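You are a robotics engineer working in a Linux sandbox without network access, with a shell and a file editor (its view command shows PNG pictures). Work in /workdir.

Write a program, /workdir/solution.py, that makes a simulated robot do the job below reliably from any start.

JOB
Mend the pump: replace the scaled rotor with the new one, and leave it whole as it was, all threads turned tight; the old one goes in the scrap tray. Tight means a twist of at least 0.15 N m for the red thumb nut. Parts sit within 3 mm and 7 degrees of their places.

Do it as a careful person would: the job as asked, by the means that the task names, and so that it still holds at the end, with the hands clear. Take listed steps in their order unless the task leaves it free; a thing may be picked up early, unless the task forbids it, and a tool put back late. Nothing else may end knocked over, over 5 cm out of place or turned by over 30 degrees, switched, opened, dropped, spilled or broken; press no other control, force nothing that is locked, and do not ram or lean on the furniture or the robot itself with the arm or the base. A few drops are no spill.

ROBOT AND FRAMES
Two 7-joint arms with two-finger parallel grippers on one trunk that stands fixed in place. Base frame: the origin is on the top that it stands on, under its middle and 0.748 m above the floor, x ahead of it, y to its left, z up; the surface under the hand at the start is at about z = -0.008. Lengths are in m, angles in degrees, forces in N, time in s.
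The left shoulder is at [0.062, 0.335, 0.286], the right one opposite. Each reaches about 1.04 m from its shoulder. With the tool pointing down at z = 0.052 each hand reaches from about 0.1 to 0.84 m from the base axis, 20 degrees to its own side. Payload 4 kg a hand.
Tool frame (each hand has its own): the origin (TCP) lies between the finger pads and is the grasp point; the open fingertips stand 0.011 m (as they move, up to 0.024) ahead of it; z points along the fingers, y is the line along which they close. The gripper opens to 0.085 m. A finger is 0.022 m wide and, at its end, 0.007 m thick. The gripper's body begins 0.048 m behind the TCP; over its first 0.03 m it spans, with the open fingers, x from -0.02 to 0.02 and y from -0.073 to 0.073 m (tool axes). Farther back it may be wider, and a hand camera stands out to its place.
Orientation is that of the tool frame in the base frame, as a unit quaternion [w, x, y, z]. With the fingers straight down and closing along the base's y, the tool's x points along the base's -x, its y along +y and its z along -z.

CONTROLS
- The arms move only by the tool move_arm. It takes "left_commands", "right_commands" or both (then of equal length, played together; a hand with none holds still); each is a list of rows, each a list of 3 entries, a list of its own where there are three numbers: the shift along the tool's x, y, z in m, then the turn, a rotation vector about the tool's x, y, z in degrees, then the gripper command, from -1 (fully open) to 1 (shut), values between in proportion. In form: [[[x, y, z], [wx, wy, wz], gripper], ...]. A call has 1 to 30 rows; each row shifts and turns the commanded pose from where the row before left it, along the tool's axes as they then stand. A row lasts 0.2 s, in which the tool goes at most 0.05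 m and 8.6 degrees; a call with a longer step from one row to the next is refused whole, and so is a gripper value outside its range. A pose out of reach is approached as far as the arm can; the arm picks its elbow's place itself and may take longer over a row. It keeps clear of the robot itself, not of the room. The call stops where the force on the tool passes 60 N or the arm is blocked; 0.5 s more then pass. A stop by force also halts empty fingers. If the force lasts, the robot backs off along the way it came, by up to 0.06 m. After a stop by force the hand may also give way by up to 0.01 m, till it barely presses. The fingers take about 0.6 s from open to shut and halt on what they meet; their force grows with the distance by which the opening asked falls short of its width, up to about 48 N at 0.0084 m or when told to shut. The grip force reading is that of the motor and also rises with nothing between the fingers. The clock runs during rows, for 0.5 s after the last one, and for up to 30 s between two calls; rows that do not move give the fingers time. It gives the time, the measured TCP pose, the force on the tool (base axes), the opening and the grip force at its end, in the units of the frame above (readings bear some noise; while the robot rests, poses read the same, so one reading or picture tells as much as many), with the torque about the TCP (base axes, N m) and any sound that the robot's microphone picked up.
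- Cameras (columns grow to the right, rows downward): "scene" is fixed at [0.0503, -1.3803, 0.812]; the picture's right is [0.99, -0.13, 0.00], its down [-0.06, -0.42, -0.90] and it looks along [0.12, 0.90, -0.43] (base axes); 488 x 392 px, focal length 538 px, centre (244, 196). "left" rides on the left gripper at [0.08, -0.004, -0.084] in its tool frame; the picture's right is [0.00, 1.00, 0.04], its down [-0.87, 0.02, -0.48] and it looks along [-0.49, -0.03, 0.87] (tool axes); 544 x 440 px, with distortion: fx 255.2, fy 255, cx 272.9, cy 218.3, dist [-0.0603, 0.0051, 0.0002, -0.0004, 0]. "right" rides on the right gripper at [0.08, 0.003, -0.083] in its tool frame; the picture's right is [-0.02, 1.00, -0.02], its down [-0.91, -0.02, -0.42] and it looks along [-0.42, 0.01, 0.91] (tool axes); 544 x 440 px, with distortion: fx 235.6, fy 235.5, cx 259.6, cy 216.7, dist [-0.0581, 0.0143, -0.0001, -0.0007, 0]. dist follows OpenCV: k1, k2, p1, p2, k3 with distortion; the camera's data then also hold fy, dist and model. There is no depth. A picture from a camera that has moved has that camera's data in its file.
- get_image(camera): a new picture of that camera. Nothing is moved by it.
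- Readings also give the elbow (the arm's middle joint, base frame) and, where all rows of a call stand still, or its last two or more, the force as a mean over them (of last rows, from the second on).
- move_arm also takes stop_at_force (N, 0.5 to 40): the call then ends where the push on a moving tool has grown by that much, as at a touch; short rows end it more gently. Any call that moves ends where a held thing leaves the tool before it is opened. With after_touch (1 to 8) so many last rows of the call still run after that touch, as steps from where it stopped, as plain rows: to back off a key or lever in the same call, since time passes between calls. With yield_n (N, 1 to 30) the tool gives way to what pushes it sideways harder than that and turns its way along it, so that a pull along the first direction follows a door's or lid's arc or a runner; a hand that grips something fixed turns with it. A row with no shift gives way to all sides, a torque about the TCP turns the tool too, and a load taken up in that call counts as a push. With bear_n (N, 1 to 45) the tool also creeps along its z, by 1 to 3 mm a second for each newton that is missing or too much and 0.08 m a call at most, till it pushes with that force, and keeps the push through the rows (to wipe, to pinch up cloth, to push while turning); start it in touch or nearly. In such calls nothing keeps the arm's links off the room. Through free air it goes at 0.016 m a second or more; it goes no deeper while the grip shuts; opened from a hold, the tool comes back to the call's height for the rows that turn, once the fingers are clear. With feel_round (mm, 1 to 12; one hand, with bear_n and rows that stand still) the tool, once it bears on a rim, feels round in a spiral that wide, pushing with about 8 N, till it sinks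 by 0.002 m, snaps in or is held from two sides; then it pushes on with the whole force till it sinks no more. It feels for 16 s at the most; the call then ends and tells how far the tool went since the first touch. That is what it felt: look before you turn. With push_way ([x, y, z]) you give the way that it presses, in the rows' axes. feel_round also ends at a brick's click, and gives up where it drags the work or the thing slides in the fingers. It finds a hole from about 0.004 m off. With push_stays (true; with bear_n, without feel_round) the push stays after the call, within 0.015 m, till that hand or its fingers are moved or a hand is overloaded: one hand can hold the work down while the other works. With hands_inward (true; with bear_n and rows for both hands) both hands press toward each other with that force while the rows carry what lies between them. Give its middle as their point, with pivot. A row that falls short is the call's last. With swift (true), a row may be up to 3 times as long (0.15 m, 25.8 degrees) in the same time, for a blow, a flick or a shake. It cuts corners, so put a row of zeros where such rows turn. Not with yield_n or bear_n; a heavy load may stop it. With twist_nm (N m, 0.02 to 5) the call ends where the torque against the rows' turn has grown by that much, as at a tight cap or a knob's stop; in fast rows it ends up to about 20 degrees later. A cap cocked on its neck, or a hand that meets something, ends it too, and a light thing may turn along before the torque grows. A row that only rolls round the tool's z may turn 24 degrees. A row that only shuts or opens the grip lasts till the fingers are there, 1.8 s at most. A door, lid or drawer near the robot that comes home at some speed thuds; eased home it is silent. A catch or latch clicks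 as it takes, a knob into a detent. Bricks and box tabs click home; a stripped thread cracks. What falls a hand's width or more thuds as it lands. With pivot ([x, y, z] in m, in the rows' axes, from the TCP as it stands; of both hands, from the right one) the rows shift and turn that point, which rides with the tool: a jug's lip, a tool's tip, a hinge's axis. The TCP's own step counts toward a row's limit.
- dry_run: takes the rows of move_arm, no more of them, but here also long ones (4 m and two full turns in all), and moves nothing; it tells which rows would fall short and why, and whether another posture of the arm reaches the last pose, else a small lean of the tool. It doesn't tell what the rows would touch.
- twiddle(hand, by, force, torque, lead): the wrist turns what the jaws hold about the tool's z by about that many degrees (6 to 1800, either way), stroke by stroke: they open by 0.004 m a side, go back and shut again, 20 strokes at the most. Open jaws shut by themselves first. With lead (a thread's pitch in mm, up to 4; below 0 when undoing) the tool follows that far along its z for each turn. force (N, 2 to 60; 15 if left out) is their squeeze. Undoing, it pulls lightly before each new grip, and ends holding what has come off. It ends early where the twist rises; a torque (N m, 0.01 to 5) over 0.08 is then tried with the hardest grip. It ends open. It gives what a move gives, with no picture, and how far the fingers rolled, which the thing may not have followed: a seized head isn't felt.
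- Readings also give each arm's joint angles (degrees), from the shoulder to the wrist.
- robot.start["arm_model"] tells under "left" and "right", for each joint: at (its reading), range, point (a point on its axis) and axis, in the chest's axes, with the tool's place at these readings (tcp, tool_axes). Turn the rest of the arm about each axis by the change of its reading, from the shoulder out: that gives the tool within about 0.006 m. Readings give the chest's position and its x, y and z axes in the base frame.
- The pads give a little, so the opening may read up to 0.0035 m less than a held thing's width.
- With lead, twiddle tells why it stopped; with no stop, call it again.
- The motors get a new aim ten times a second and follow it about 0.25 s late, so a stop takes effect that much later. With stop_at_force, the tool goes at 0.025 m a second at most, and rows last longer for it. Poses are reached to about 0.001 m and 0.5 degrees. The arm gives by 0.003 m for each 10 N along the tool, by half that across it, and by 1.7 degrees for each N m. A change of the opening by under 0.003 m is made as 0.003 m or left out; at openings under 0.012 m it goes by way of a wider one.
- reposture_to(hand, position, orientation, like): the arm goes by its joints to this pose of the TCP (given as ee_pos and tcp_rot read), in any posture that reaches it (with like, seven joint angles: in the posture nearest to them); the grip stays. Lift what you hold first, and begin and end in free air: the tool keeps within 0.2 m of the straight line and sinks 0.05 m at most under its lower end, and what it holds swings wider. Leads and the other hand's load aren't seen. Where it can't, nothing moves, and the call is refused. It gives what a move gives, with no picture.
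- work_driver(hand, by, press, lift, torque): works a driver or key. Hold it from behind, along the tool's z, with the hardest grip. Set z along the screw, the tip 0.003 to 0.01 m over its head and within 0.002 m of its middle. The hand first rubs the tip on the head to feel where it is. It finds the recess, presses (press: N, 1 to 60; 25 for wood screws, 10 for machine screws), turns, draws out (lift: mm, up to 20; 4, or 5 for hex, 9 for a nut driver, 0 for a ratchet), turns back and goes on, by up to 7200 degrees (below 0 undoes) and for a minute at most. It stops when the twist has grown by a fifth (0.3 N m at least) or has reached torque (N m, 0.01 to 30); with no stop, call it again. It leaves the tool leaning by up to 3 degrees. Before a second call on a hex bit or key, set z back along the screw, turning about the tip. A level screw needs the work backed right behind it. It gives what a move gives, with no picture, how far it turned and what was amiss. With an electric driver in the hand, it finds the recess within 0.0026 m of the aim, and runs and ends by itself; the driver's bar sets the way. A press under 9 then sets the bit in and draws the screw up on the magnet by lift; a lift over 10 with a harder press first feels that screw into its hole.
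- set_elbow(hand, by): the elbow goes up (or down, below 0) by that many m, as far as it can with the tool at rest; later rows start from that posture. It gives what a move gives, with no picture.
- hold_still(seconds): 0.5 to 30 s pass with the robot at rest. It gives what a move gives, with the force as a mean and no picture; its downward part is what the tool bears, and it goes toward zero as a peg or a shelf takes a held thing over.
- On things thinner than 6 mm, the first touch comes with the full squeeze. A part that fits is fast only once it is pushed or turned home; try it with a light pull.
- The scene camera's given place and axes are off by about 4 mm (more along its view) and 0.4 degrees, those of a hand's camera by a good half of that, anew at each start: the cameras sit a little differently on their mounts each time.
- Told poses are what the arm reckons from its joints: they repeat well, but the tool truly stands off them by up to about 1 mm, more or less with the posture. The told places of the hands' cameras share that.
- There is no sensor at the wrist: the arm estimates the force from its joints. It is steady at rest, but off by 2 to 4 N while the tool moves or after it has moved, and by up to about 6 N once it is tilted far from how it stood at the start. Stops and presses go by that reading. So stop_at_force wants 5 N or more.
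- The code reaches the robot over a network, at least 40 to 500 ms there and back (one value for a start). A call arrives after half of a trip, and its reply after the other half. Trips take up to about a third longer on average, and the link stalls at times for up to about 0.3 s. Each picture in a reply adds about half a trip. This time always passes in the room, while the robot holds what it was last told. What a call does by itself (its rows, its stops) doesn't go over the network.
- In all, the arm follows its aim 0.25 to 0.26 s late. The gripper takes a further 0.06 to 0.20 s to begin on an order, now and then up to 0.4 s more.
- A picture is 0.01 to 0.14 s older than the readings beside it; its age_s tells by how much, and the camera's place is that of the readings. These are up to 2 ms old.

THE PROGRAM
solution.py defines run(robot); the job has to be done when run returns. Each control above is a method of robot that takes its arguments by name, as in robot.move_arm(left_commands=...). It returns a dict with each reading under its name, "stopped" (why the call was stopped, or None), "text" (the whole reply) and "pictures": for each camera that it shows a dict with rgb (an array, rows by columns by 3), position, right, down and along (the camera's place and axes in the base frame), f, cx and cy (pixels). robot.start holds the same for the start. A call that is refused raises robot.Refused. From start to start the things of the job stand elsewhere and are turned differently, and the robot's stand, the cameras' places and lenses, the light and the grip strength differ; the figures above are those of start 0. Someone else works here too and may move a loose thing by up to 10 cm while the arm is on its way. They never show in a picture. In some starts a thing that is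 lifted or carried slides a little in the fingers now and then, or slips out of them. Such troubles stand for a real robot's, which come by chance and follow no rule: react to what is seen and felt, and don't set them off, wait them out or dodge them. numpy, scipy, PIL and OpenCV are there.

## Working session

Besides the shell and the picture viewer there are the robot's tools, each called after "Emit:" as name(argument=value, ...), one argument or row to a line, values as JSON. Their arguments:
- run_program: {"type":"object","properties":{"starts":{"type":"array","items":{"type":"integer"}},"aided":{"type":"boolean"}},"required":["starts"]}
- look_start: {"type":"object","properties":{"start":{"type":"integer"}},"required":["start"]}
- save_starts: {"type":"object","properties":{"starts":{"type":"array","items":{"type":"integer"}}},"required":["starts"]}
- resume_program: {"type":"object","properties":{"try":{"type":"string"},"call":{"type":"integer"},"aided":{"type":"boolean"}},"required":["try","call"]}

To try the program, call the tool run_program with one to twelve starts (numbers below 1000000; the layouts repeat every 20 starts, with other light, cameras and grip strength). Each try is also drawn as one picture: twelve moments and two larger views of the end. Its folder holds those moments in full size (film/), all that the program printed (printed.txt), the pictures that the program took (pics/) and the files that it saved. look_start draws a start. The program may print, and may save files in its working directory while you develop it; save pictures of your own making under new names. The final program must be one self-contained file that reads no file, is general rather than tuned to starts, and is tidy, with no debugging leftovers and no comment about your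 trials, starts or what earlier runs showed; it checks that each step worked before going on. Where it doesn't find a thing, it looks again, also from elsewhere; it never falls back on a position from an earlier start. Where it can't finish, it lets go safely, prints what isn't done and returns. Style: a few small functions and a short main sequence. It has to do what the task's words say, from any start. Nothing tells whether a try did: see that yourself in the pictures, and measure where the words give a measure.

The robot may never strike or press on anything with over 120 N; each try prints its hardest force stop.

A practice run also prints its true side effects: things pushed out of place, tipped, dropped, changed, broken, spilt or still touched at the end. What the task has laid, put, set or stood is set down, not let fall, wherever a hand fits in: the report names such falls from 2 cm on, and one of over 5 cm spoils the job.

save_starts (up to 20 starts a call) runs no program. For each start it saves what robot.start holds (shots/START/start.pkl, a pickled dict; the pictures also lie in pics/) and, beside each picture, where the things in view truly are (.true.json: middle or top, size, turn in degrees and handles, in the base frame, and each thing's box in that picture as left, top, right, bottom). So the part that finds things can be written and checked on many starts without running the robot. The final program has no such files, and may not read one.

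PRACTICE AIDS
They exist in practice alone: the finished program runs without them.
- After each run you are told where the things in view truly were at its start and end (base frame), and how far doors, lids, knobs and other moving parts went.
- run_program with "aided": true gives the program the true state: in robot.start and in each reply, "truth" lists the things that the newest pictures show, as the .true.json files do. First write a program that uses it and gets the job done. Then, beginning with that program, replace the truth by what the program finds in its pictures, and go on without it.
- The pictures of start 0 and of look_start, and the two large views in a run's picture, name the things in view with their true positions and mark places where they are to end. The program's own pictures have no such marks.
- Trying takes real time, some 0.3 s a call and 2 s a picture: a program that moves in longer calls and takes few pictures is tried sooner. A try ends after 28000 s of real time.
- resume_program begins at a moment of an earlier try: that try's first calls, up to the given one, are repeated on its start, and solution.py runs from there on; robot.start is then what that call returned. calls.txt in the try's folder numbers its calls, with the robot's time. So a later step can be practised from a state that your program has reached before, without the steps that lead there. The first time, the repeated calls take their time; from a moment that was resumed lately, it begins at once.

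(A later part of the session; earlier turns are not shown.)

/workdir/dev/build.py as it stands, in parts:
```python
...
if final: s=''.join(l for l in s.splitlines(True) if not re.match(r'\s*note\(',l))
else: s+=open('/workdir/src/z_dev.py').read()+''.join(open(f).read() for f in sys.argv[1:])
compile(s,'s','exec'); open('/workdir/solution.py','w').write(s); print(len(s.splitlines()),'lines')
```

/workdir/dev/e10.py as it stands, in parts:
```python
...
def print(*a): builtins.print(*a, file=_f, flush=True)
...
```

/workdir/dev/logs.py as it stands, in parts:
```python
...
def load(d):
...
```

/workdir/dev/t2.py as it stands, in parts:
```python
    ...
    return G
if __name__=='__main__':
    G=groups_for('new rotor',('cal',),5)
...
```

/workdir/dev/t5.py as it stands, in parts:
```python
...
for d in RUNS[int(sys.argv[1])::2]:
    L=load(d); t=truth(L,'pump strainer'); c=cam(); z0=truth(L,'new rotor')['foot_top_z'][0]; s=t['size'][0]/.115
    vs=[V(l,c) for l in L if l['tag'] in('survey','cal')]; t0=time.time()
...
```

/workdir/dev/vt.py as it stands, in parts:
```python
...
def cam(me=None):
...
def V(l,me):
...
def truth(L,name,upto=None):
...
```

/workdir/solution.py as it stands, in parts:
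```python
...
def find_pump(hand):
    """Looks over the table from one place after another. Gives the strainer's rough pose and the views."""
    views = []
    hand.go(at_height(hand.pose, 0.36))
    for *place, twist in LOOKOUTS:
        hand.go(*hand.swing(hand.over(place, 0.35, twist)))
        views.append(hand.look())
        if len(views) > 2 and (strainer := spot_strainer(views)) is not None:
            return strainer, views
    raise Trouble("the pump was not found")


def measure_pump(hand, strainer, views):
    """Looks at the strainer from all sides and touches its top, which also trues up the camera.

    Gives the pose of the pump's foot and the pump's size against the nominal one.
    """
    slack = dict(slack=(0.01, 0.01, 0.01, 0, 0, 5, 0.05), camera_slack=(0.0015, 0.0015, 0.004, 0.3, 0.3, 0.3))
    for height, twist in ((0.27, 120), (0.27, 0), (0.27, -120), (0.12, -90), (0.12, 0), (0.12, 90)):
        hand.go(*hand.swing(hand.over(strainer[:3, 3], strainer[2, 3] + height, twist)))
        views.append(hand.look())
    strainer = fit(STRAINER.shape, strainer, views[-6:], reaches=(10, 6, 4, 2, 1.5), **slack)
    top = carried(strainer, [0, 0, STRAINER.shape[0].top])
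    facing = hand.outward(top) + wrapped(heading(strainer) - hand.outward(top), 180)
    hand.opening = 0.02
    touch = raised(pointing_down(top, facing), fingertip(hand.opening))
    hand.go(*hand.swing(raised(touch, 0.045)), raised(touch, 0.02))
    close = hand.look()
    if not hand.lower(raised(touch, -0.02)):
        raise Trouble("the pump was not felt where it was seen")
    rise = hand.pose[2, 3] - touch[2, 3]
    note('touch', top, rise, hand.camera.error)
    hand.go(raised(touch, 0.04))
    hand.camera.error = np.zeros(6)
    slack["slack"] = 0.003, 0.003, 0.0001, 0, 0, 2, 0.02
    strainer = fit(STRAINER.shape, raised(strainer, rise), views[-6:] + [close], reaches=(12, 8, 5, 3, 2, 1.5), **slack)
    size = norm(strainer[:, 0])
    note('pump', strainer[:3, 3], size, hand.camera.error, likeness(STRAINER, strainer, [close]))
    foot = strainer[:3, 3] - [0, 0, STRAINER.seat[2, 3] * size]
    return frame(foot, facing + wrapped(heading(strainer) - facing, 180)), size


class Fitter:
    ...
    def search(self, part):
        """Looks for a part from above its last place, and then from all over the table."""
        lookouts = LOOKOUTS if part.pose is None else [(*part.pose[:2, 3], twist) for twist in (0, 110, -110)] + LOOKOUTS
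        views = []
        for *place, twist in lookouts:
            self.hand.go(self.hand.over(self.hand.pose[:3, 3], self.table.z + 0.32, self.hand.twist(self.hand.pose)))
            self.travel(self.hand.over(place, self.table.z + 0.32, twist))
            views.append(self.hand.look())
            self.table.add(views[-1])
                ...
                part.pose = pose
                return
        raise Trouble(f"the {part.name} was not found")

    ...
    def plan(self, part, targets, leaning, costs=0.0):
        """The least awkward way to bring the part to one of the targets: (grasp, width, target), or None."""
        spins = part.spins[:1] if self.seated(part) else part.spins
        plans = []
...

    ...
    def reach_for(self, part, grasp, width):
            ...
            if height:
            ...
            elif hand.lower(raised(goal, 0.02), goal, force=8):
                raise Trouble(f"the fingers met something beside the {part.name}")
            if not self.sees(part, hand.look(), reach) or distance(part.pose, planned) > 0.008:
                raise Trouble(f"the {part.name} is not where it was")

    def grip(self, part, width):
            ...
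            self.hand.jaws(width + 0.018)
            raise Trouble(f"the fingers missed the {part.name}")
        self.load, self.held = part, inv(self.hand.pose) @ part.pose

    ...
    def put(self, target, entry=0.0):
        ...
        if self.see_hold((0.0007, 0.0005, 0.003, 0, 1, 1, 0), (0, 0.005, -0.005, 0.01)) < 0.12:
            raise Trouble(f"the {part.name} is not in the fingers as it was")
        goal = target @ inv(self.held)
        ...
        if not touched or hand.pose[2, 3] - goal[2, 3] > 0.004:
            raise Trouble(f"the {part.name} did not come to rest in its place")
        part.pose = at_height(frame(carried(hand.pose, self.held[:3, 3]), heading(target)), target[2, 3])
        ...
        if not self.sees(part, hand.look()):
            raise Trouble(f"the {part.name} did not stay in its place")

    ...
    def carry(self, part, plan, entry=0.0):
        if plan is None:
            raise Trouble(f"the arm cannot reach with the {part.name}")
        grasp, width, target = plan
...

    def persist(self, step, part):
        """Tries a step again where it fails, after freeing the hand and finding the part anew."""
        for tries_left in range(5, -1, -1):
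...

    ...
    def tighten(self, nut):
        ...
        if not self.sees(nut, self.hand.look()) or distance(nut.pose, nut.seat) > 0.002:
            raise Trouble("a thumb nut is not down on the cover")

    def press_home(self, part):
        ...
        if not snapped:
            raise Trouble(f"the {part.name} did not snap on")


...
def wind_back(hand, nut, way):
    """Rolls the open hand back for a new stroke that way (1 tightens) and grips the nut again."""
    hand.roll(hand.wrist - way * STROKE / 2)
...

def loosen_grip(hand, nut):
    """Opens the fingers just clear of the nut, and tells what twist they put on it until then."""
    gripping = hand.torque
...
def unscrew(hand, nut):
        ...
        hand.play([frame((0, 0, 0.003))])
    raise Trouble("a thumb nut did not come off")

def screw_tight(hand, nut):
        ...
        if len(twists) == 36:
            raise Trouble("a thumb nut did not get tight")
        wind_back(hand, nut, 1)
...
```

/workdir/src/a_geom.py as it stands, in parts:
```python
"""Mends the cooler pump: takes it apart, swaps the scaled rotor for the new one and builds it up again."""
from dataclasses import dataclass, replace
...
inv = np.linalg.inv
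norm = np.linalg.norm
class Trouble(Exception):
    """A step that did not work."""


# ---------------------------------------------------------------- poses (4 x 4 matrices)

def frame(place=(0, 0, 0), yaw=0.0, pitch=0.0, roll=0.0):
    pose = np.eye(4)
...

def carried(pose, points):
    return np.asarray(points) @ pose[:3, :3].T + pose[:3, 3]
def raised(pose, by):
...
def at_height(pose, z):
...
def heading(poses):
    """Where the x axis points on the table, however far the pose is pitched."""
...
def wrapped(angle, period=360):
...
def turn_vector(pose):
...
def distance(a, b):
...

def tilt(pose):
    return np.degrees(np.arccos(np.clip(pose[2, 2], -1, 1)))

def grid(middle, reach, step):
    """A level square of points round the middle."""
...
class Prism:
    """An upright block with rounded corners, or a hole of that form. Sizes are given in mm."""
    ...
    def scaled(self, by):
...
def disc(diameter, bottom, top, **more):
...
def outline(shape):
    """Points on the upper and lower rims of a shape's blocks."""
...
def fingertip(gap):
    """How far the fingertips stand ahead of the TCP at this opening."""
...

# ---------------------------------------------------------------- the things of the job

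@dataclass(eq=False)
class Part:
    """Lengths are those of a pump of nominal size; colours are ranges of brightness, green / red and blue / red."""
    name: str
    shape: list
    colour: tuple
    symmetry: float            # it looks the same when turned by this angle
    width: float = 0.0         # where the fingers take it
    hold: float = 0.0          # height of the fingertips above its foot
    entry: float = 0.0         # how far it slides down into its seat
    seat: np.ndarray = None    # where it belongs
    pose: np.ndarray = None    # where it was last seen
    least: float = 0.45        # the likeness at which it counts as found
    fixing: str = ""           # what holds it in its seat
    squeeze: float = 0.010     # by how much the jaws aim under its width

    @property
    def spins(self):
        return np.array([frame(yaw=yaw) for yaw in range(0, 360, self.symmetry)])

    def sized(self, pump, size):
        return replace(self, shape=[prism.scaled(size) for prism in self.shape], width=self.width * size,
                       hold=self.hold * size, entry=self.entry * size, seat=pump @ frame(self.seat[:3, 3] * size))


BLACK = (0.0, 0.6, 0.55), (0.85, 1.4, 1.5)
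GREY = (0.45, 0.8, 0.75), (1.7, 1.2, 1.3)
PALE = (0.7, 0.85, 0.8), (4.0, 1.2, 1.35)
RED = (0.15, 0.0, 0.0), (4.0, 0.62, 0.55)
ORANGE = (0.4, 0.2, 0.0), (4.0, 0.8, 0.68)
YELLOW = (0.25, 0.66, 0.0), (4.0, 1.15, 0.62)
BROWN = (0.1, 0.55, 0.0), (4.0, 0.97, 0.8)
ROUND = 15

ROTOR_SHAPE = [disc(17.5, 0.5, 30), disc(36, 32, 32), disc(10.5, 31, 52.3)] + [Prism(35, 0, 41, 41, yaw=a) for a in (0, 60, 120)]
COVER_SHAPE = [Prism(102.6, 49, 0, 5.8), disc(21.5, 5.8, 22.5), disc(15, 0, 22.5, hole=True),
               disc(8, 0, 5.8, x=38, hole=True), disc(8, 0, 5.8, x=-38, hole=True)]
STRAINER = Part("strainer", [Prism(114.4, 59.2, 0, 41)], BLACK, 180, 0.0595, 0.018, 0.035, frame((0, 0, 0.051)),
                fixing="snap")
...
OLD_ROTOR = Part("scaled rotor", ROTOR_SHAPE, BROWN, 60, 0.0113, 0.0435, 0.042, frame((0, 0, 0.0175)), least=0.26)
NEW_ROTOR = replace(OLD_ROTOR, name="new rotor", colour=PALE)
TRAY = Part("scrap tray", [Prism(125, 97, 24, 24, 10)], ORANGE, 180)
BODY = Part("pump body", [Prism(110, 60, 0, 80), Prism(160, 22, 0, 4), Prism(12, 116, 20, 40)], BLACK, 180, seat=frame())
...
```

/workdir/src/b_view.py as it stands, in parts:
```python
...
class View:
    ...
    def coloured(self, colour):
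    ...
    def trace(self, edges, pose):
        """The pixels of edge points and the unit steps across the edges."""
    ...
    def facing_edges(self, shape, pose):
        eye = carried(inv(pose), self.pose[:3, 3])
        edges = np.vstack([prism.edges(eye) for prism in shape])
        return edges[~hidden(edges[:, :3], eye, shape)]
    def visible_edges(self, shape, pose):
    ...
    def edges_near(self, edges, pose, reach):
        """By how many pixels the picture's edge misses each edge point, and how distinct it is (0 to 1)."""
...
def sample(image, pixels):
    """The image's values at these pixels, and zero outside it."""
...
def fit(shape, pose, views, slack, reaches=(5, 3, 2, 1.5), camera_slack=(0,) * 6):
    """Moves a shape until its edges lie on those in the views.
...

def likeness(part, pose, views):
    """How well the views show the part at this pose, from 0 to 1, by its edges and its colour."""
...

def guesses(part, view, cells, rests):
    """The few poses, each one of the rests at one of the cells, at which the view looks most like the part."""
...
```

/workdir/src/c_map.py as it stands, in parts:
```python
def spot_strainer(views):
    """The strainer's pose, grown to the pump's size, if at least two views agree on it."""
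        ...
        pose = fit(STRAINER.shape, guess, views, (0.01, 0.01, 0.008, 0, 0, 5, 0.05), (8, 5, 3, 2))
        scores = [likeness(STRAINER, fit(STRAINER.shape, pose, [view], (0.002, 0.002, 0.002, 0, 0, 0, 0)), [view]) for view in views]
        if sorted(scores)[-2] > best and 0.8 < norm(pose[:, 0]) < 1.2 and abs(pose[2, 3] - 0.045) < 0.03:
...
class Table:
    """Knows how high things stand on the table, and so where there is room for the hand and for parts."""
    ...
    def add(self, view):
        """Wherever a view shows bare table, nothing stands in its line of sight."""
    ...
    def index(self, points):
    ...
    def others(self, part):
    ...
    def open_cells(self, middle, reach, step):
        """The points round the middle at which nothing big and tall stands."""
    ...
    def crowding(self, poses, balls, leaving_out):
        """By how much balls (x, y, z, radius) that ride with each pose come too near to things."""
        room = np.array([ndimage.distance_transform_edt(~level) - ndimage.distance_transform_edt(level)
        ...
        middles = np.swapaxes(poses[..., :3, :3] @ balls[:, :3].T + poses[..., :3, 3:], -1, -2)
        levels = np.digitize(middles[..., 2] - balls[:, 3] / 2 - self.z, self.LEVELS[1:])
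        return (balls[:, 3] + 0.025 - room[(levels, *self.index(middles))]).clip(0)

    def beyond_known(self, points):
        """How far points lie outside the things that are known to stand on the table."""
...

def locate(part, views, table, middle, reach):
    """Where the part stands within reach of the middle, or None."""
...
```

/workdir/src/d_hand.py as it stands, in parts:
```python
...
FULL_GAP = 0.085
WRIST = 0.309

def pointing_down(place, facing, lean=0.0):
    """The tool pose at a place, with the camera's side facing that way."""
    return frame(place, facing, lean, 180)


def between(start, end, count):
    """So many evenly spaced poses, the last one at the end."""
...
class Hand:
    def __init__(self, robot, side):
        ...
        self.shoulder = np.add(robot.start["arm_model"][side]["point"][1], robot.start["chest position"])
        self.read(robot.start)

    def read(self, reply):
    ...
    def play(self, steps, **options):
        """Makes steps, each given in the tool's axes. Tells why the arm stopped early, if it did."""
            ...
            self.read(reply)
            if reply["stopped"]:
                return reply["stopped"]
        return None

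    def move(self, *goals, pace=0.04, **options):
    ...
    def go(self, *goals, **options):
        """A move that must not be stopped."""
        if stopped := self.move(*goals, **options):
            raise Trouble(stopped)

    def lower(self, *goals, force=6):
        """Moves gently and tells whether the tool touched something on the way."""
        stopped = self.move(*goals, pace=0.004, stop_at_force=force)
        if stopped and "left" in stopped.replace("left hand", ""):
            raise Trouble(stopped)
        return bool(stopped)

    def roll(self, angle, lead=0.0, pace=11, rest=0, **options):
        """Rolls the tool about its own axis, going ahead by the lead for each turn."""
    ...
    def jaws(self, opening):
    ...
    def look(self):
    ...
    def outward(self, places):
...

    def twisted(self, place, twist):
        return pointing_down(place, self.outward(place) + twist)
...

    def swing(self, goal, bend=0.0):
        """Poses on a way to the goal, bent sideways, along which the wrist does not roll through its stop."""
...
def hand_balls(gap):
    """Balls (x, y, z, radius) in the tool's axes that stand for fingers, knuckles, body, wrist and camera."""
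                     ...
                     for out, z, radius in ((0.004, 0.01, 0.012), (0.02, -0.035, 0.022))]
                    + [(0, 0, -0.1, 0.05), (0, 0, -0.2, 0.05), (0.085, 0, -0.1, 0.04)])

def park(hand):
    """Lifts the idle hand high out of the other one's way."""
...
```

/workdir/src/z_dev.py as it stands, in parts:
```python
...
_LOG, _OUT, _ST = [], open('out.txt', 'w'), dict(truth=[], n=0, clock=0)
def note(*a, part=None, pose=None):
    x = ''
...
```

View /workdir/pics/a.png

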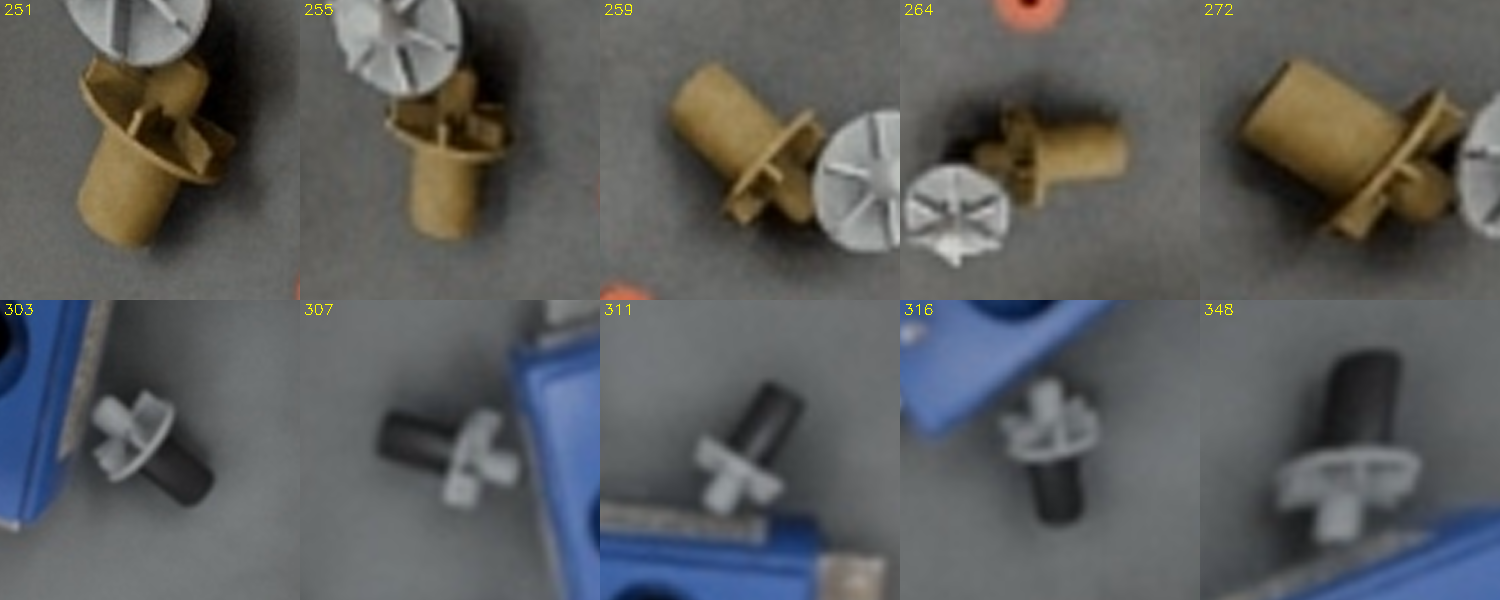

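```bash
cd /workdir && cp -r src dev/src_015 && python - <<'E'
def sub(f,a,b):
    s=open(f).read(); assert s.count(a)==1,(f,a,s.count(a)); open(f,'w').write(s.replace(a,b))
f='src/a_geom.py'
s=open(f).read()
s=s[:s.index('# ---------------------------------------------------------------- the things of the job')]+'''# ---------------------------------------------------------------- the things of the job

def grasp(height, width, depth, lean=0, roll=0):
    """A tool pose in a part's axes, with the fingertips that deep past a point of its axis, and the width there."""
    return pointing_down((0, 0, height), 0, lean) @ frame((0, 0, depth - fingertip(width)), roll), width


@dataclass(eq=False)
class Part:
    """Lengths are those of a pump of nominal size; colours are ranges of brightness, green / red and blue / red."""
    name: str
    shape: list
    colour: tuple
    symmetry: int              # it looks the same when turned by this angle
    width: float = 0.0         # where the fingers take it
    hold: float = 0.0          # height of the fingertips above its foot
    entry: float = 0.0         # how far it slides down into its seat
    seat: np.ndarray = None    # where it belongs
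    pose: np.ndarray = None    # where it was last seen
    fixing: str = ""           # what holds it in its seat
    topple: float = 0.0        # its tilt when it has fallen over
    least: float = 0.45        # the likeness at which it counts as found
    squeeze: float = 0.010     # by how much the jaws aim under its width

    def sized(self, pump, size):
        return replace(self, shape=[prism.scaled(size) for prism in self.shape], width=self.width * size,
                       hold=self.hold * size, entry=self.entry * size, seat=pump @ frame(self.seat[:3, 3] * size))

    @property
    def seated(self):
        return (self.seat is not None and not self.lying
                and norm((self.pose - self.seat)[:2, 3]) < 0.004 and distance(self.pose, self.seat) < 0.011)

    @property
    def lying(self):
        return tilt(self.pose) > 35

    @property
    def spins(self):
        """The turns about its axis that make no difference to the hand."""
        return np.array([frame(yaw=yaw) for yaw in range(0, 360, 360 if self.lying else self.symmetry)])

    def rest(self, lying):
        """Its pose when it stands, or lies, at the origin."""
        points = carried(frame(pitch=self.topple * lying), outline(self.shape))
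        return frame((-points[:, 0].mean(), 0, -points[:, 2].min()), 0, self.topple) if lying else frame()

    def grasps(self, leaning):
        """Ways to take it standing: straight from above, or with a leaning hand by its widest round block."""
        leans = (-35, -25, -15, 15, 25) if leaning else ()
        return [grasp(self.hold, self.width, 0)] + [grasp(*self.waist, 0.007, lean) for lean in leans]

    def lying_grasps(self):
        """Ways to take it lying: aslant so as to stand it up, across its axis, or end to end."""
        shank, length = (0.4 * self.shape[0].top, 2 * self.shape[0].corner), max(prism.top for prism in self.shape)
        return ([grasp(*self.waist, 0.004, lean) for lean in (-55, -45, -65)]
                + [grasp(*across, 0.005, lean, roll)
                   for across in (self.waist, shank) for lean in (-75, -90, -105) for roll in (0, 180)]
                + [grasp(length / 2, length, 0.005, -90, roll) for roll in (-90, 90)])

    @property
    def waist(self):
        block = max(self.shape, key=lambda prism: prism.corner)
        return max(block.top - 0.004, 0.015), max(self.width, 2 * block.corner)


BLACK = (0.0, 0.6, 0.55), (0.85, 1.4, 1.5)
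GREY = (0.45, 0.8, 0.75), (1.7, 1.2, 1.3)
PALE = (0.7, 0.85, 0.8), (4.0, 1.2, 1.35)
RED = (0.15, 0.0, 0.0), (4.0, 0.62, 0.55)
ORANGE = (0.4, 0.2, 0.0), (4.0, 0.8, 0.68)
YELLOW = (0.25, 0.6, 0.0), (4.0, 1.15, 0.62)
BROWN = (0.1, 0.55, 0.0), (4.0, 0.97, 0.8)
ROUND = 15

ROTOR_SHAPE = [disc(17.5, 0.5, 30), disc(36, 32, 32), disc(10.5, 31, 52.3),
               *(Prism(35, 0, 41, 41, yaw=yaw) for yaw in (0, 60, 120))]
COVER_SHAPE = [Prism(102.6, 49, 0, 5.8), disc(21.5, 5.8, 22.5), disc(15, 0, 22.5, hole=True),
               disc(8, 0, 5.8, x=38, hole=True), disc(8, 0, 5.8, x=-38, hole=True)]
STRAINER = Part("strainer", [Prism(114.4, 59.2, 0, 41)], BLACK, 180,
                width=0.0595, hold=0.018, entry=0.035, seat=frame((0, 0, 0.051)), fixing="snap")
RING = Part("filter ring", [disc(43, 0, 18.5), disc(23.3, 0, 18.5, hole=True)], YELLOW, ROUND,
            width=0.043, hold=0.003, entry=0.017, seat=frame((0, 0, 0.0655)), topple=90, squeeze=0.003)
NUTS = [Part("thumb nut", [disc(22.2, 1.5, 14.8), disc(6.7, 0, 14.8, hole=True)], RED, ROUND,
             width=0.0222, hold=0.003, entry=0.014, seat=frame((x, 0, 0.0652)), fixing="thread", topple=90)
        for x in (0.038, -0.038)]
COVER = Part("cover", COVER_SHAPE, PALE, 180, width=0.0217, hold=0.009, entry=0.02, seat=frame((0, 0, 0.059)))
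OLD_ROTOR = Part("scaled rotor", ROTOR_SHAPE, BROWN, 60,
                 width=0.0113, hold=0.0435, entry=0.042, seat=frame((0, 0, 0.0175)), topple=75, least=0.26)
NEW_ROTOR = replace(OLD_ROTOR, name="new rotor", colour=PALE)
TRAY = Part("scrap tray", [Prism(125, 97, 24, 24, 10)], ORANGE, 180)
BODY = Part("pump body", [Prism(110, 60, 0, 80), Prism(160, 22, 0, 4), Prism(12, 116, 20, 40)], BLACK, 180, seat=frame())
TRAY_FLOOR = 0.004
THREAD_PITCH = 0.00125
THREAD_LENGTH = 0.007
'''
open(f,'w').write(s)
sub(f,'''    """A step that did not work."""
''','''    """A step that did not work."""


class Blocked(Trouble):
    """The hand could not get where it was to go."""
''')
sub(f,'''def carried(pose, points):''','''def pointing_down(place, facing, lean=0.0):
    """The tool pose at a place, with the camera's side facing that way."""
    return frame(place, facing, lean, 180)


def carried(pose, points):''')
sub(f,'''def tilt(pose):
    return np.degrees(np.arccos(np.clip(pose[2, 2], -1, 1)))''','''def tilt(poses):
    return np.degrees(np.arccos(np.clip(poses[..., 2, 2], -1, 1)))''')

f='src/b_view.py'
s=open(f).read()
a=s.index('def likeness('); b=s.index('def guesses(')
s=s[:a]+'''def likeness(part, pose, view, shade=0.0):
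    """How well the view shows the part at this pose, from 0 to 1, by its edges and, but for the shade, its colour."""
    edges = view.visible_edges(part.shape, pose)
    if len(edges) < 8:
        return 0.0
    pixels, across = view.trace(edges, pose)
    miss, clear = view.edges_near(edges, pose, 2)
    inside = pixels.mean() + np.outer([0.5, 0.75], pixels - pixels.mean())
    hue = np.clip(2 * sample(view.coloured(part.colour), inside).mean(), shade, 1)
    agreement = (sample(view.grain, pixels) / across ** 2).real * np.exp(-miss ** 2 / 2) * (clear > 0)
    return hue * agreement.sum() / (len(edges) + 8)


def best_fit(part, starts, view, slack, shade):
    """Fits the part from several starts, with a liking for the first. Gives the best likeness and its pose."""
    poses = [fit(part.shape, start, [view], slack) for start in starts]
    scores = [likeness(part, pose, view, shade) - 0.04 * (pose is not poses[0]) for pose in poses]
    return max(scores), poses[np.argmax(scores)]


'''+s[b:]
s=s.replace('''        edges = np.vstack([prism.edges(eye) for prism in shape])''','''        edges = np.vstack([prism.edges(eye) for prism in shape if not prism.blade or tilt(pose) < 35])''')
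open(f,'w').write(s)

f='src/c_map.py'
sub(f,'(0.002, 0.002, 0.002, 0, 0, 0, 0)), [view]) for view in views]','(0.002, 0.002, 0.002, 0, 0, 0, 0)), view)\n                  for view in views]')
sub(f,'''        levels = np.digitize(middles[..., 2] - balls[:, 3] / 2 - self.z, self.LEVELS[1:])
        return (balls[:, 3] + 0.025 - room[(levels, *self.index(middles))]).clip(0)''','''        heights, radii = middles[..., 2] - self.z, balls[:, 3]
        levels = np.digitize(heights - radii / 2, self.LEVELS[1:])
        return (radii + 0.025 - room[(levels, *self.index(middles))]).clip(0) + 10 * (1.3 * radii - 0.005 - heights).clip(0)''')
sub(f,'come too near to things."""','come too near to things or the table."""')
s=open(f).read()
s=s[:s.index('def locate(')]+'''def locate(part, views, table, middle=(0.4, 0), reach=0.5):
    """Where the part stands or lies within reach of the middle, or None. Of several views, two have to show it."""
    cells = table.open_cells(middle, reach, 0.0025 if part.symmetry < 180 else 0.004)
    attitudes = [[frame(yaw=yaw) for yaw in range(0, part.symmetry, {ROUND: ROUND, 60: 10, 180: 6}[part.symmetry])]]
    if part.topple:
        attitudes.append([frame(yaw=yaw) @ part.rest(lying=True) for yaw in range(0, 360, 12)])
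    slack = 0.004, 0.004, 0.0005 * (len(views) > 1), 0, 0, 6, 0
    found = [fit(part.shape, guess, views, slack)
             for view in views for rests in attitudes for guess in guesses(part, view, cells, rests)]
    found = [pose for pose in found if all(distance(pose, other.pose) > 0.015 for other in table.others(part) if other.width)]
    scores = [min(sorted(likeness(part, pose, view) for view in views)[-2:]) for pose in found]
    note('locate', part.name, [(round(float(a), 2), q[:3, 3].round(3), round(tilt(q))) for a, q in sorted(zip(scores, found), key=lambda x: -x[0])[:2]], found=list(zip(scores, found)))
    return found[np.argmax(scores)] if max(scores, default=0) > part.least else None
'''
open(f,'w').write(s)

f='src/d_hand.py'
s=open(f).read()
a=s.index('def pointing_down'); b=s.index('def between')
s=s[:a]+s[b:]; open(f,'w').write(s)
sub(f,'''        self.read(robot.start)
''','''        self.posts = np.array([(0, 0), self.shoulder[:2] * [1, -1]])    # the trunk and the other arm's base
        self.read(robot.start)
''')
sub(f,'''            if reply["stopped"]:
                return reply["stopped"]
''','''            if "out of reach" in self.text:
                raise Blocked("a pose was out of reach")
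            if "left the tool" in self.text:
                raise Trouble("the load slipped out of the fingers")
            if reply["stopped"]:
                return reply["stopped"]
''')
sub(f,'''            raise Trouble(stopped)

    def lower''','''            raise Blocked(stopped)

    def lower''')
sub(f,'''        stopped = self.move(*goals, pace=0.004, stop_at_force=force)
        if stopped and "left" in stopped.replace("left hand", ""):
            raise Trouble(stopped)
        return bool(stopped)
''','''        return bool(self.move(*goals, pace=0.004, stop_at_force=force))
''')
s=open(f).read()
a=s.index('    def twisted('); b=s.index('    def swing(')
s=s[:a]+'''    def elbow_room(self, places):
        return norm(places[..., None, :2] - self.posts, axis=-1).min(-1) - 0.172

    def strain(self, poses):
        """By how much the poses lie beyond the arm's easy reach."""
        stretch = norm(poses[..., :3, 3] - WRIST * poses[..., :3, 2] - self.shoulder, axis=-1)
        room = self.elbow_room(poses[..., :3, 3] - WRIST / 2 * poses[..., :3, 2])
        return np.clip([0.262 - stretch, stretch - 0.715, (np.abs(self.twist(poses)) - 150) / 1e3, -room], 0, None).sum(0)

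    def over(self, place, z, twist):
        """A pose to look from, as nearly above the place as the arm reaches with ease."""
        spots = grid((*place[:2], z), 0.5, 0.01).reshape(-1, 3)
        reach = norm((spots - self.shoulder)[:, :2], axis=1)
        spots = spots[(reach > 0.26) & (reach < np.interp(z, [0.15, 0.35], [0.66, 0.55])) & (self.elbow_room(spots) > 0.04)]
        spot = spots[norm(spots[:, :2] - place[:2], axis=1).argmin()]
        return pointing_down(spot, self.outward(spot) + twist)

'''+s[b:]
s=s.replace('''[(0, 0, -0.1, 0.05), (0, 0, -0.2, 0.05), (0.085, 0, -0.1, 0.04)]''','''[(0, 0, -0.1, 0.05), (0, 0, -0.2, 0.05), (0, 0, -WRIST, 0.05), (0.085, 0, -0.1, 0.04)]''')
open(f,'w').write(s)
sub('src/z_dev.py','def note(*a, part=None, pose=None):','def note(*a, part=None, pose=None, **k):')
E
cat > src/e_job.py <<'E'


# ---------------------------------------------------------------- getting to know the pump

LOOKOUTS = [(0.5, -0.02, 115), (0.25, -0.08, 105), (0.28, 0.1, 125), (0.3, 0.15, 30), (0.45, 0.0, -60),
            (0.55, -0.2, 30), (0.25, -0.2, 0), (0.3, -0.3, -100), (0.5, -0.3, -60)]    # x, y and the wrist's twist


def find_pump(hand):
    """Looks over the table from one place after another. Gives the strainer's rough pose and the views."""
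    views = []
    hand.go(at_height(hand.pose, 0.36))
    for *place, twist in LOOKOUTS:
        hand.go(*hand.swing(hand.over(place, 0.35, twist)))
        views.append(hand.look())
        if len(views) > 2 and (strainer := spot_strainer(views)) is not None:
            return strainer, views
    raise Trouble("the pump was not found")


def touch_top(hand, top, facing):
    """Feels by how much a surface lies above where it was seen. Also gives a view from close by."""
    hand.opening = 0.02
    touch = raised(pointing_down(top, facing), fingertip(hand.opening))
    hand.go(*hand.swing(raised(touch, 0.045)), raised(touch, 0.02))
    view = hand.look()
    if not hand.lower(raised(touch, -0.02)):
        raise Trouble("the pump was not felt where it was seen")
    rise = hand.pose[2, 3] - touch[2, 3]
    hand.go(raised(touch, 0.04))
    return rise, view


def measure_pump(hand, strainer, views):
    """Looks at the strainer from all sides and touches its top, which also trues up the camera.

    Gives the pose of the pump's foot and the pump's size against the nominal one.
    """
    mount = 0.0015, 0.0015, 0.004, 0.3, 0.3, 0.3
    for height, twist in ((0.27, 120), (0.27, 0), (0.27, -120), (0.12, -90), (0.12, 0), (0.12, 90)):
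        hand.go(*hand.swing(hand.over(strainer[:3, 3], strainer[2, 3] + height, twist)))
        views.append(hand.look())
    strainer = fit(STRAINER.shape, strainer, views[-6:], (0.01, 0.01, 0.01, 0, 0, 5, 0.05), (10, 6, 4, 2, 1.5), mount)
    top = carried(strainer, [0, 0, STRAINER.shape[0].top])
    facing = hand.outward(top) + wrapped(heading(strainer) - hand.outward(top), 180)
    rise, close = touch_top(hand, top, facing)
    hand.camera.error = np.zeros(6)
    strainer = fit(STRAINER.shape, raised(strainer, rise), views[-6:] + [close],
                   (0.003, 0.003, 0.0001, 0, 0, 2, 0.02), (12, 8, 5, 3, 2, 1.5), mount)
    size = norm(strainer[:, 0])
    note('pump', strainer[:3, 3], size, rise, hand.camera.error, likeness(STRAINER, strainer, close))
    foot = strainer[:3, 3] - [0, 0, STRAINER.seat[2, 3] * size]
    return frame(foot, facing + wrapped(heading(strainer) - facing, 180)), size


# ---------------------------------------------------------------- threads

STROKE = 220
TIGHT = 0.2


def wind_back(hand, nut, way):
    """Rolls the open hand back for a new stroke that way (1 tightens) and grips the nut again."""
    hand.roll(hand.wrist - way * STROKE / 2)
    hand.jaws(nut.width - nut.squeeze)


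def loosen_grip(hand, nut):
    """Opens the fingers just clear of the nut, and tells what twist they put on it until then."""
    gripping = hand.torque
    hand.jaws(nut.width + 0.0065)
    return gripping - hand.torque


def comes_off(hand):
    """Whether the hand follows a light pull upward. If not, it eases back."""
    before = hand.pose[2, 3]
    for pull in 0.003, 0.006:
        hand.play([frame((0, 0, -0.003)), frame()])
        if hand.pose[2, 3] - before < 0.65 * pull:
            hand.play([frame((0, 0, pull))])
            return False
    return True


def unscrew(hand, nut):
    """Turns the nut back until it can be lifted."""
    loosen_grip(hand, nut)
    for _ in range(16):
        wind_back(hand, nut, -1)
        hand.roll(-STROKE, THREAD_PITCH)
        if comes_off(hand):
            return
        loosen_grip(hand, nut)
    raise Trouble("a thumb nut did not come off")


def screw_tight(hand, nut):
    """Turns the nut down until it has borne enough twist twice. Only a reading at rest can be trusted for that."""
    twists = []
    loosen_grip(hand, nut)
    for _ in range(36):
        wind_back(hand, nut, 1)
        hand.roll(STROKE, THREAD_PITCH, twist_nm=0.3)
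        hand.roll(8, pace=2, rest=2)
        twists.append(loosen_grip(hand, nut))
        if sum(twist > TIGHT for twist in twists[-5:]) > 1:
            note('twists', np.round(twists, 2))
            return
    raise Trouble("a thumb nut did not get tight")


# ---------------------------------------------------------------- choosing grips, places and ways

class Planner:
    """Weighs poses of the hand against the room on the table and the arm's reach."""

    def __init__(self, hand, table, pump):
        self.hand, self.table, self.pump = hand, table, pump
        self.shunned = []    # tool poses at which the hand was blocked

    def strain(self, tools):
        nearness = [0.04 - norm((tools - pose) * [0.04, 0.04, 0.15, 1], axis=(1, 2)) for pose in self.shunned]
        return np.max([self.hand.strain(tools), self.hand.strain(raised(tools, 0.06)), *nearness], axis=0)

    def awkwardness(self, tools, gap, part):
        return 300 * (self.table.crowding(tools, hand_balls(gap), part) ** 2).sum(1) + 2000 * self.strain(tools)

    def way(self, goal, load):
        """Poses on a way to the goal that bends round what is tall."""
        bends = np.array([0, 0.06, -0.06, 0.12, -0.12])
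        ways = [self.hand.swing(goal, bend) for bend in bends]
        costs = np.split(self.awkwardness(np.vstack(ways), self.hand.opening, load), np.cumsum([len(way) for way in ways]))
        return ways[np.argmin([cost.max() + cost.mean() + abs(bend) for cost, bend in zip(costs, bends)])]

    def plan(self, part, grasps, targets, costs=0.0, spins=None):
        """The least awkward way to bring the part to one of the targets: (grasp, width, target), or None."""
        spins, plans = part.spins[:spins], []
        for pose, width in grasps:
            takes, puts = part.pose @ spins @ pose, targets @ pose
            tools = np.vstack([takes, puts])
            awkward = self.awkwardness(tools, width + 0.018, part) + (180 - tilt(tools)) / 10
            rolling = np.abs(self.hand.twist(takes)[:, None] - self.hand.twist(puts)) + np.abs(self.hand.twist(puts)) / 3
            total = awkward[:len(takes), None] + awkward[len(takes):] + costs + rolling / 1500
            take, put = np.unravel_index(total.argmin(), total.shape)
            if self.strain(np.array([takes[take], puts[put]])).max() < 0.003:
                plans.append((total.min(), spins[take] @ pose, width, targets[put] @ inv(spins[take])))
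        note('plan', part.name, [(round(float(p[0]), 1), round(180 - tilt(p[1])), round(p[2] * 1e3), round(tilt(p[3]))) for p in sorted(plans, key=lambda p: p[0])[:4]])
        return min(plans, key=lambda plan: plan[0])[1:] if plans else None

    def plan_aside(self, part, grasps, spins=None):
        """A way to a free place near the pump, where the part is easy to take again. It stands there if it can."""
        places = self.table.open_cells(self.pump[:3, 3], 0.36, 0.015)
        offside = (np.abs(norm((places - self.hand.shoulder)[:, :2], axis=1) - 0.48) - 0.13).clip(0)
        remote = norm(places - self.pump[:3, 3], axis=1) + 2 * self.table.beyond_known(places) + 4 * offside
        turns = heading(self.pump) + np.arange(-135, 181, 45)
        spots = (np.array([frame(place) for place in places])[:, None] @ [frame(yaw=turn) for turn in turns]).reshape(-1, 4, 4)
        targets, costs = [], []
        for lying in {False, part.lying}:
            pose, width = (part.lying_grasps() if lying else part.grasps(False))[0]
            footprint = np.vstack([carried(part.rest(lying), outline(part.shape))[::6, :2], [0, 0]])
            crowding = self.table.crowding(spots, np.insert(footprint, [2, 2], [0.015, 0.012], axis=1), part).max(1)
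            targets.append(spots @ part.rest(lying))
            costs.append(np.repeat(remote, len(turns)) + 1500 * crowding ** 2 + 9 * lying
                         + self.awkwardness(targets[-1] @ pose, width + 0.018, part) / 2)
        return self.plan(part, grasps, np.vstack(targets), np.hstack(costs), spins)


# ---------------------------------------------------------------- finding, taking and putting

class Fitter:
    """Works on the parts with one hand."""

    def __init__(self, hand, table, pump):
        self.hand, self.table, self.planner = hand, table, Planner(hand, table, pump)
        self.load, self.held, self.goal = None, None, None

    def rise(self, height):
        if self.hand.pose[2, 3] < self.table.z + height - 0.003:
            self.hand.go(at_height(self.hand.pose, self.table.z + height), pace=0.02)

    def travel(self, goal):
        """Goes up, across above everything, and down to the goal."""
        if norm((goal - self.hand.pose)[:2, 3]) > 0.008 or norm(turn_vector(inv(goal) @ self.hand.pose)) > 10:
            clear = 0.1 + (0.03 if self.load is None else norm(carried(self.held, outline(self.load.shape))[:, 2:], axis=1).max())
            self.rise(clear)
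            self.hand.go(*self.planner.way(at_height(goal, max(self.table.z + clear, goal[2, 3])), self.load))
        if distance(goal, self.hand.pose) > 0.002:
            self.hand.go(goal, pace=0.02)

    def look_down(self, place, height, twist):
        self.travel(self.hand.over(place, self.table.z + height, twist))
        view = self.hand.look()
        self.table.add(view)
        return view

    def sees(self, part, view):
        """Whether the view shows the part about where it was. Notes its exact pose if so."""
        on_thread = part.seated and part.fixing == "thread"
        slack = (0.0007, 0.0007, 0.002, 0, 0, 0, 0) if on_thread else (0.002, 0.002, 0, 0, 0, 4, 0)
        yaws = (0, 20, -20) if part.symmetry == 60 and not part.lying else (0,)
        score, pose = best_fit(part, [part.pose @ frame(yaw=yaw) for yaw in yaws], view, slack, 0.3 if part.seated else 0.7)
        note('sees', part.name, round(score, 2), ((pose - part.pose)[:3, 3] * 1e3).round(1), part=part, pose=pose)
        if score < 0.7 * part.least:
            return False
        part.pose = pose
        return True

    def find(self, part):
        """Looks for a part where it was, in and on its seat, round about, and then all over the table."""
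        last = part.pose
        likely = [last] if part.seat is None else [last, part.seat, raised(part.seat, part.entry)]
        for part.pose in likely * (last is not None):
            if self.sees(part, self.look_down(part.pose[:3, 3], 0.17, 0)):
                return
        part.pose, views = last, []
        near = [] if last is None else [(*last[:2, 3], twist) for twist in (-110, 0, 110)]
        for *place, twist in near + LOOKOUTS:
            views.append(self.look_down(place, 0.28, twist))
            if len(views) > 1 and (pose := locate(part, views[-3:], self.table)) is not None:
                part.pose = pose
                return
        raise Trouble(f"the {part.name} was not found")

    def reach_for(self, part, pose, width):
        """Brings the open fingers round the part, watching on the way that it stays where it was."""
        hand, planned = self.hand, part.pose
        hand.opening, self.goal = min(FULL_GAP, width + 0.018), part.pose @ pose
        for height in 0.075, 0.028:
            self.travel(raised(part.pose @ pose, height))
            if not self.sees(part, hand.look()) or norm((part.pose - planned) * [0.03, 0.03, 0.03, 1]) > 0.008:
                raise Trouble(f"the {part.name} is not where it was")
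        if hand.lower(raised(part.pose @ pose, 0.02), part.pose @ pose, force=8):
            raise Blocked(f"the fingers met something beside the {part.name}")

    def grip(self, part, width):
        self.hand.jaws(max(0.0, width - part.squeeze))
        if abs(self.hand.gap - width) > 0.0045:
            self.hand.jaws(width + 0.018)
            raise Trouble(f"the fingers missed the {part.name}")
        self.load, self.held = part, inv(self.hand.pose) @ part.pose

    def sees_load(self, slack=(0.0007, 0.0005, 0.003, 0, 1, 1, 0), slides=(0, 0.005, -0.005, 0.01)):
        """Whether the load shows between the fingers. Notes how it lies there if so."""
        part, expected = self.load, self.hand.pose @ self.held
        score, pose = best_fit(part, [raised(expected, -slide) for slide in slides], self.hand.look(), slack, 0.8)
        note('hold', part.name, round(score, 2), ((inv(self.hand.pose) @ pose - self.held)[:3, 3] * 1e3).round(1), round(tilt(pose), 1), part=part, pose=pose)
        if score < 0.4 * part.least:
            return False
        self.held = inv(self.hand.pose) @ pose
        return True

    def take(self, part, pose, width):
        self.reach_for(part, pose, width)
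        self.grip(part, width)
        self.sees_load((0.001, 0.001, 0, 0, 0, 2, 0), (0,))
        if part.seated and part.fixing == "thread":
            unscrew(self.hand, part)
        self.hand.go(raised(self.hand.pose, part.entry if part.seated else 0.012), pace=0.005)

    def settle(self, goal, entry):
        """Lowers the load till it bears, feeling for the way in if need be. Tells whether it got down to the goal."""
        hand = self.hand
        touched = hand.lower(raised(goal, entry + 0.006)) or hand.lower(raised(goal, entry + 0.002), raised(goal, -0.008))
        note('put', self.load.name, touched, ((hand.pose - goal)[:3, 3] * 1e3).round(1))
        if entry and hand.pose[2, 3] > goal[2, 3] + 0.004:
            hand.play([frame()] * 5, bear_n=8, feel_round=3)
            touched = hand.lower(raised(hand.pose, 0.004), at_height(hand.pose, goal[2, 3] - 0.008))
            note('FELT', self.load.name, touched, ((hand.pose - goal)[:3, 3] * 1e3).round(1))
        return touched and hand.pose[2, 3] < goal[2, 3] + 0.004

    def put(self, target, entry=0.0):
        """Sets the load down at the target, lets go and sees that it stays there."""
        hand, part, self.goal = self.hand, self.load, target @ inv(self.held)
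        self.travel(raised(self.goal, entry + 0.018))
        if not self.sees_load():
            raise Trouble(f"the {part.name} is not in the fingers as it was")
        if not self.settle(target @ inv(self.held), entry):
            raise Blocked(f"the {part.name} did not come to rest in its place")
        part.pose, self.load = frame((hand.pose @ self.held - target)[:3, 3] * [1, 1, 0]) @ target, None
        hand.jaws(hand.gap + 0.016)
        hand.go(raised(hand.pose, 0.05), pace=0.015)
        if not self.sees(part, hand.look()):
            raise Trouble(f"the {part.name} did not stay in its place")

    def carry(self, part, plan, entry=0.0):
        if plan is None:
            raise Trouble(f"the arm cannot reach with the {part.name}")
        pose, width, target = plan
        if self.load is None:
            self.take(part, pose, width)
        self.put(target, entry)

    def free_hand(self):
        """Lifts the hand, and sets down in a free place what it still holds."""
        self.rise(0.15)
        if self.load is not None and (self.sees_load() or self.hand.gap > self.hand.opening + 0.004):
            self.load.pose = self.hand.pose @ self.held
            self.carry(self.load, self.planner.plan_aside(self.load, [(inv(self.held), self.hand.gap)], spins=1))
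            self.rise(0.15)
        self.load = None
        self.hand.jaws(FULL_GAP)

    def persist(self, step, part, *more):
        """Tries a step again where it fails, after freeing the hand and finding the part anew."""
        self.planner.shunned.clear()
        for tried in range(TRIES):
            try:
                if tried:
                    self.free_hand()
                    self.find(part)
                return step(part, *more)
            except Trouble as trouble:
                note('TROUBLE', trouble)
                if tried == TRIES - 1:
                    raise
                if isinstance(trouble, Blocked) and self.goal is not None and norm((self.goal - part.seat)[:2, 3]) > 0.01:
                    self.planner.shunned.append(self.goal)

    # ------------------------------------------------------------ the steps of the job

    def set_aside(self, part):
        grasps = part.lying_grasps() if part.lying else part.grasps(not part.seated)
        self.carry(part, self.planner.plan_aside(part, grasps, 1 if part.seated else None))

    def bring(self, part, planning, entry=0.0):
        """Carries the part as planned, by way of better places while no single grip will do."""
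        for _ in range(3):
            if (plan := planning()) is not None:
                break
            self.set_aside(part)
        self.carry(part, plan, entry)

    def scrap(self, part, tray):
        def planning():
            grasps = part.lying_grasps() if part.lying else part.grasps(not part.seated)
            spots = np.array([tray.pose @ frame((0, 0, TRAY_FLOOR), yaw) for yaw in range(0, 360, 15)])
            return self.planner.plan(part, grasps, spots @ part.rest(part.lying), spins=1 if part.seated else None)

        def scrapped():
            self.find(tray)
            middle = carried(inv(tray.pose) @ part.pose, outline(part.shape)).mean(0)
            return (np.abs(middle[:2]) < tray.shape[0].core).all()

        if not scrapped():
            self.bring(part, planning)
            if not scrapped():
                raise Trouble(f"the {part.name} is not in the {tray.name}")

    def put_in(self, part):
        def planning():
            seats = raised(part.seat, THREAD_LENGTH * (part.fixing == "thread")) @ part.spins
            turned = 1 - np.eye(len(seats))
            return None if part.lying else self.planner.plan(part, part.grasps(False), seats, 20 * turned)

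        if not part.seated:
            self.bring(part, planning, part.entry)
        if not part.seated:
            raise Trouble(f"the {part.name} is not in its seat")

    def put_on(self, part, base):
        """Puts a part on the middle of another one, which has some play in its own seat."""
        self.find(base)
        part.seat[:2, 3] = base.pose[:2, 3]
        self.put_in(part)

    def screw_on(self, nut):
        self.put_in(nut)
        self.hand.opening = nut.width + 0.012
        self.travel(frame(nut.pose[:3, 3], heading(nut.seat)) @ nut.grasps(False)[0][0])
        screw_tight(self.hand, nut)
        self.hand.go(raised(self.hand.pose, 0.05), pace=0.015)
        nut.pose = nut.seat
        if not self.sees(nut, self.hand.look()) or distance(nut.pose, nut.seat) > 0.003:
            raise Trouble("a thumb nut is not down on the cover")

    def snap_on(self, part):
        """Puts the part on and presses on its top, harder and harder, until it snaps home."""
        self.put_in(part)
        hand = self.hand
        pose, hand.opening = grasp(part.shape[0].top, 0.02, 0)
        home = part.seat @ pose
        self.travel(raised(home, 0.015))
        hand.lower(raised(home, -0.01))
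        for _ in range(16):
            if "snap" in hand.text or hand.push > 50:
                break
            hand.play([frame((0, 0, 0.003)), frame(), frame()])
        snapped = "snap" in hand.text or hand.pose[2, 3] < home[2, 3]
        note('pressed', snapped, hand.push, ((hand.pose - home)[:3, 3] * 1e3).round(1))
        hand.go(raised(hand.pose, 0.08), pace=0.015)
        if not (snapped and self.sees(part, hand.look())):
            raise Trouble(f"the {part.name} did not snap on")


TRIES = 7


def run(robot):
    hand, idle = Hand(robot, "right"), Hand(robot, "left")
    park(idle)
    rough, views = find_pump(hand)
    pump, size = measure_pump(hand, rough, views)
    parts = [part.sized(pump, size) for part in (BODY, OLD_ROTOR, STRAINER, RING, *NUTS, COVER)]
    for part in parts:
        part.pose = part.seat.copy()
    body, old, strainer, ring, *nuts, cover = parts
    new, tray = NEW_ROTOR.sized(pump, size), replace(TRAY)
    table = Table(pump[2, 3], [*hand.posts, hand.shoulder[:2]], [*parts, new, tray])
    for view in views:
        table.add(view)
    fitter = Fitter(hand, table, pump)
    for part in tray, new:
        part.pose = locate(part, views, table)
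        if part.pose is None:
            fitter.find(part)
    for part in strainer, ring, *nuts, cover:
        fitter.persist(fitter.set_aside, part)
    fitter.persist(fitter.scrap, old, tray)
    for part in new, cover:
        fitter.persist(fitter.put_in, part)
    for nut in nuts[::-1]:
        fitter.persist(fitter.screw_on, nut)
    fitter.persist(fitter.put_on, ring, cover)
    fitter.persist(fitter.snap_on, strainer)
    fitter.rise(0.22)
    note('DONE', hand.look() and '')
E
cat > dev/t7.py <<'E'
from vt import *
import time
R={}
def note(*a,found=None,**k):
    if found is not None: R['f']=found
def rep(tag,part,views,tb,t,**k):
    t0=time.time(); locate(part,views,tb,**k)
    c=lambda q: carried(q,[0,0,max(p.top for p in part.shape)/2]); F=R['f']
    ok=lambda q: norm((c(q)-t['centre'])[:2])<.005 and abs(tilt(q)-t['tilt'])<20
    g=max([(s,q) for s,q in F if ok(q)],key=lambda x:x[0],default=None); b=max([(s,q) for s,q in F if not ok(q)],key=lambda x:x[0],default=None)
    return '%s %s / %s %.0fs'%(tag,'%.2f %s'%(g[0],((c(g[1])-t['centre'])*1e3).round().astype(int)) if g else '----','%.2f d%.0f t%.0f'%(b[0],1e3*norm(c(b[1])-t['centre']),tilt(b[1])) if b else '-',time.time()-t0)
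def setup(run):
    L=load(run); me=cam(L[-1]['error']); ts=truth(L,'pump strainer'); size=float([l for l in open('/workdir/runs/%s/out.txt'%run) if ' pump [' in l][0].split(']')[1].split()[0])
    n=[i for i,l in enumerate(L) if l.get('fits')][0]-1; views=[V(l,me) for l in L[:n]]
    q=L[n+1]['fits'][0][2]; pump=raised(q,-.051*size); body=BODY.sized(pump,size); body.pose=pump
    tb=Table(pump[2,3],[(0,0),(.06,.335),(.06,-.335)],[body])
    for v in views: tb.add(v)
    return L,me,views,tb,pump,size
if __name__=='__main__':
  for run in sys.argv[1:]:
    L,me,views,tb,pump,size=setup(run)
    print(run,rep('new',NEW_ROTOR.sized(pump,size),views,tb,truth(L,'new rotor')),'|',rep('tray',TRAY,views,tb,truth(L,'scrap tray')),flush=True)
    for name,P in (('new rotor',NEW_ROTOR),('scaled rotor',OLD_ROTOR)):
        K=[(l,t) for l in L for t in l['truth'] if t['name']==name and t['tilt']>30][:8]; vs=[V(l,me) for l,t in K]
        for i,(l,t) in enumerate(K): print('   ',l['tag'],rep('one',P.sized(pump,size),[vs[i]],tb,t),'|',rep('3',P.sized(pump,size),vs[max(0,i-2):i+1],tb,t),flush=True)
E
cd dev; export OMP_NUM_THREADS=1; (python t7.py 015_start{7,0,1,2,3} > /tmp/a.txt 2>&1 &  python t7.py 015_start{8,4,5,6,9} > /tmp/b.txt 2>&1; wait); cat /tmp/a.txt /tmp/b.txt
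```

```text
Traceback (most recent call last):
  File "/workdir/dev/t7.py", line 22, in <module>
    print(run,rep('new',NEW_ROTOR.sized(pump,size),views,tb,truth(L,'new rotor')),'|',rep('tray',TRAY,views,tb,truth(L,'scrap tray')),flush=True)
              ~~~^^^^^^^^^^^^^^^^^^^^^^^^^^^^^^^^^^^^^^^^^^^^^^^^^^^^^^^^^^^^^^^^
  File "/workdir/dev/t7.py", line 8, in rep
    c=lambda q: carried(q,[0,0,max(p.top for p in part.shape)/2]); F=R['f']
                                                                     ~^^^^^
KeyError: 'f'
Traceback (most recent call last):
  File "/workdir/dev/t7.py", line 22, in <module>
    print(run,rep('new',NEW_ROTOR.sized(pump,size),views,tb,truth(L,'new rotor')),'|',rep('tray',TRAY,views,tb,truth(L,'scrap tray')),flush=True)
              ~~~^^^^^^^^^^^^^^^^^^^^^^^^^^^^^^^^^^^^^^^^^^^^^^^^^^^^^^^^^^^^^^^^
  File "/workdir/dev/t7.py", line 8, in rep
    c=lambda q: carried(q,[0,0,max(p.top for p in part.shape)/2]); F=R['f']
                                                                     ~^^^^^
KeyError: 'f'
```

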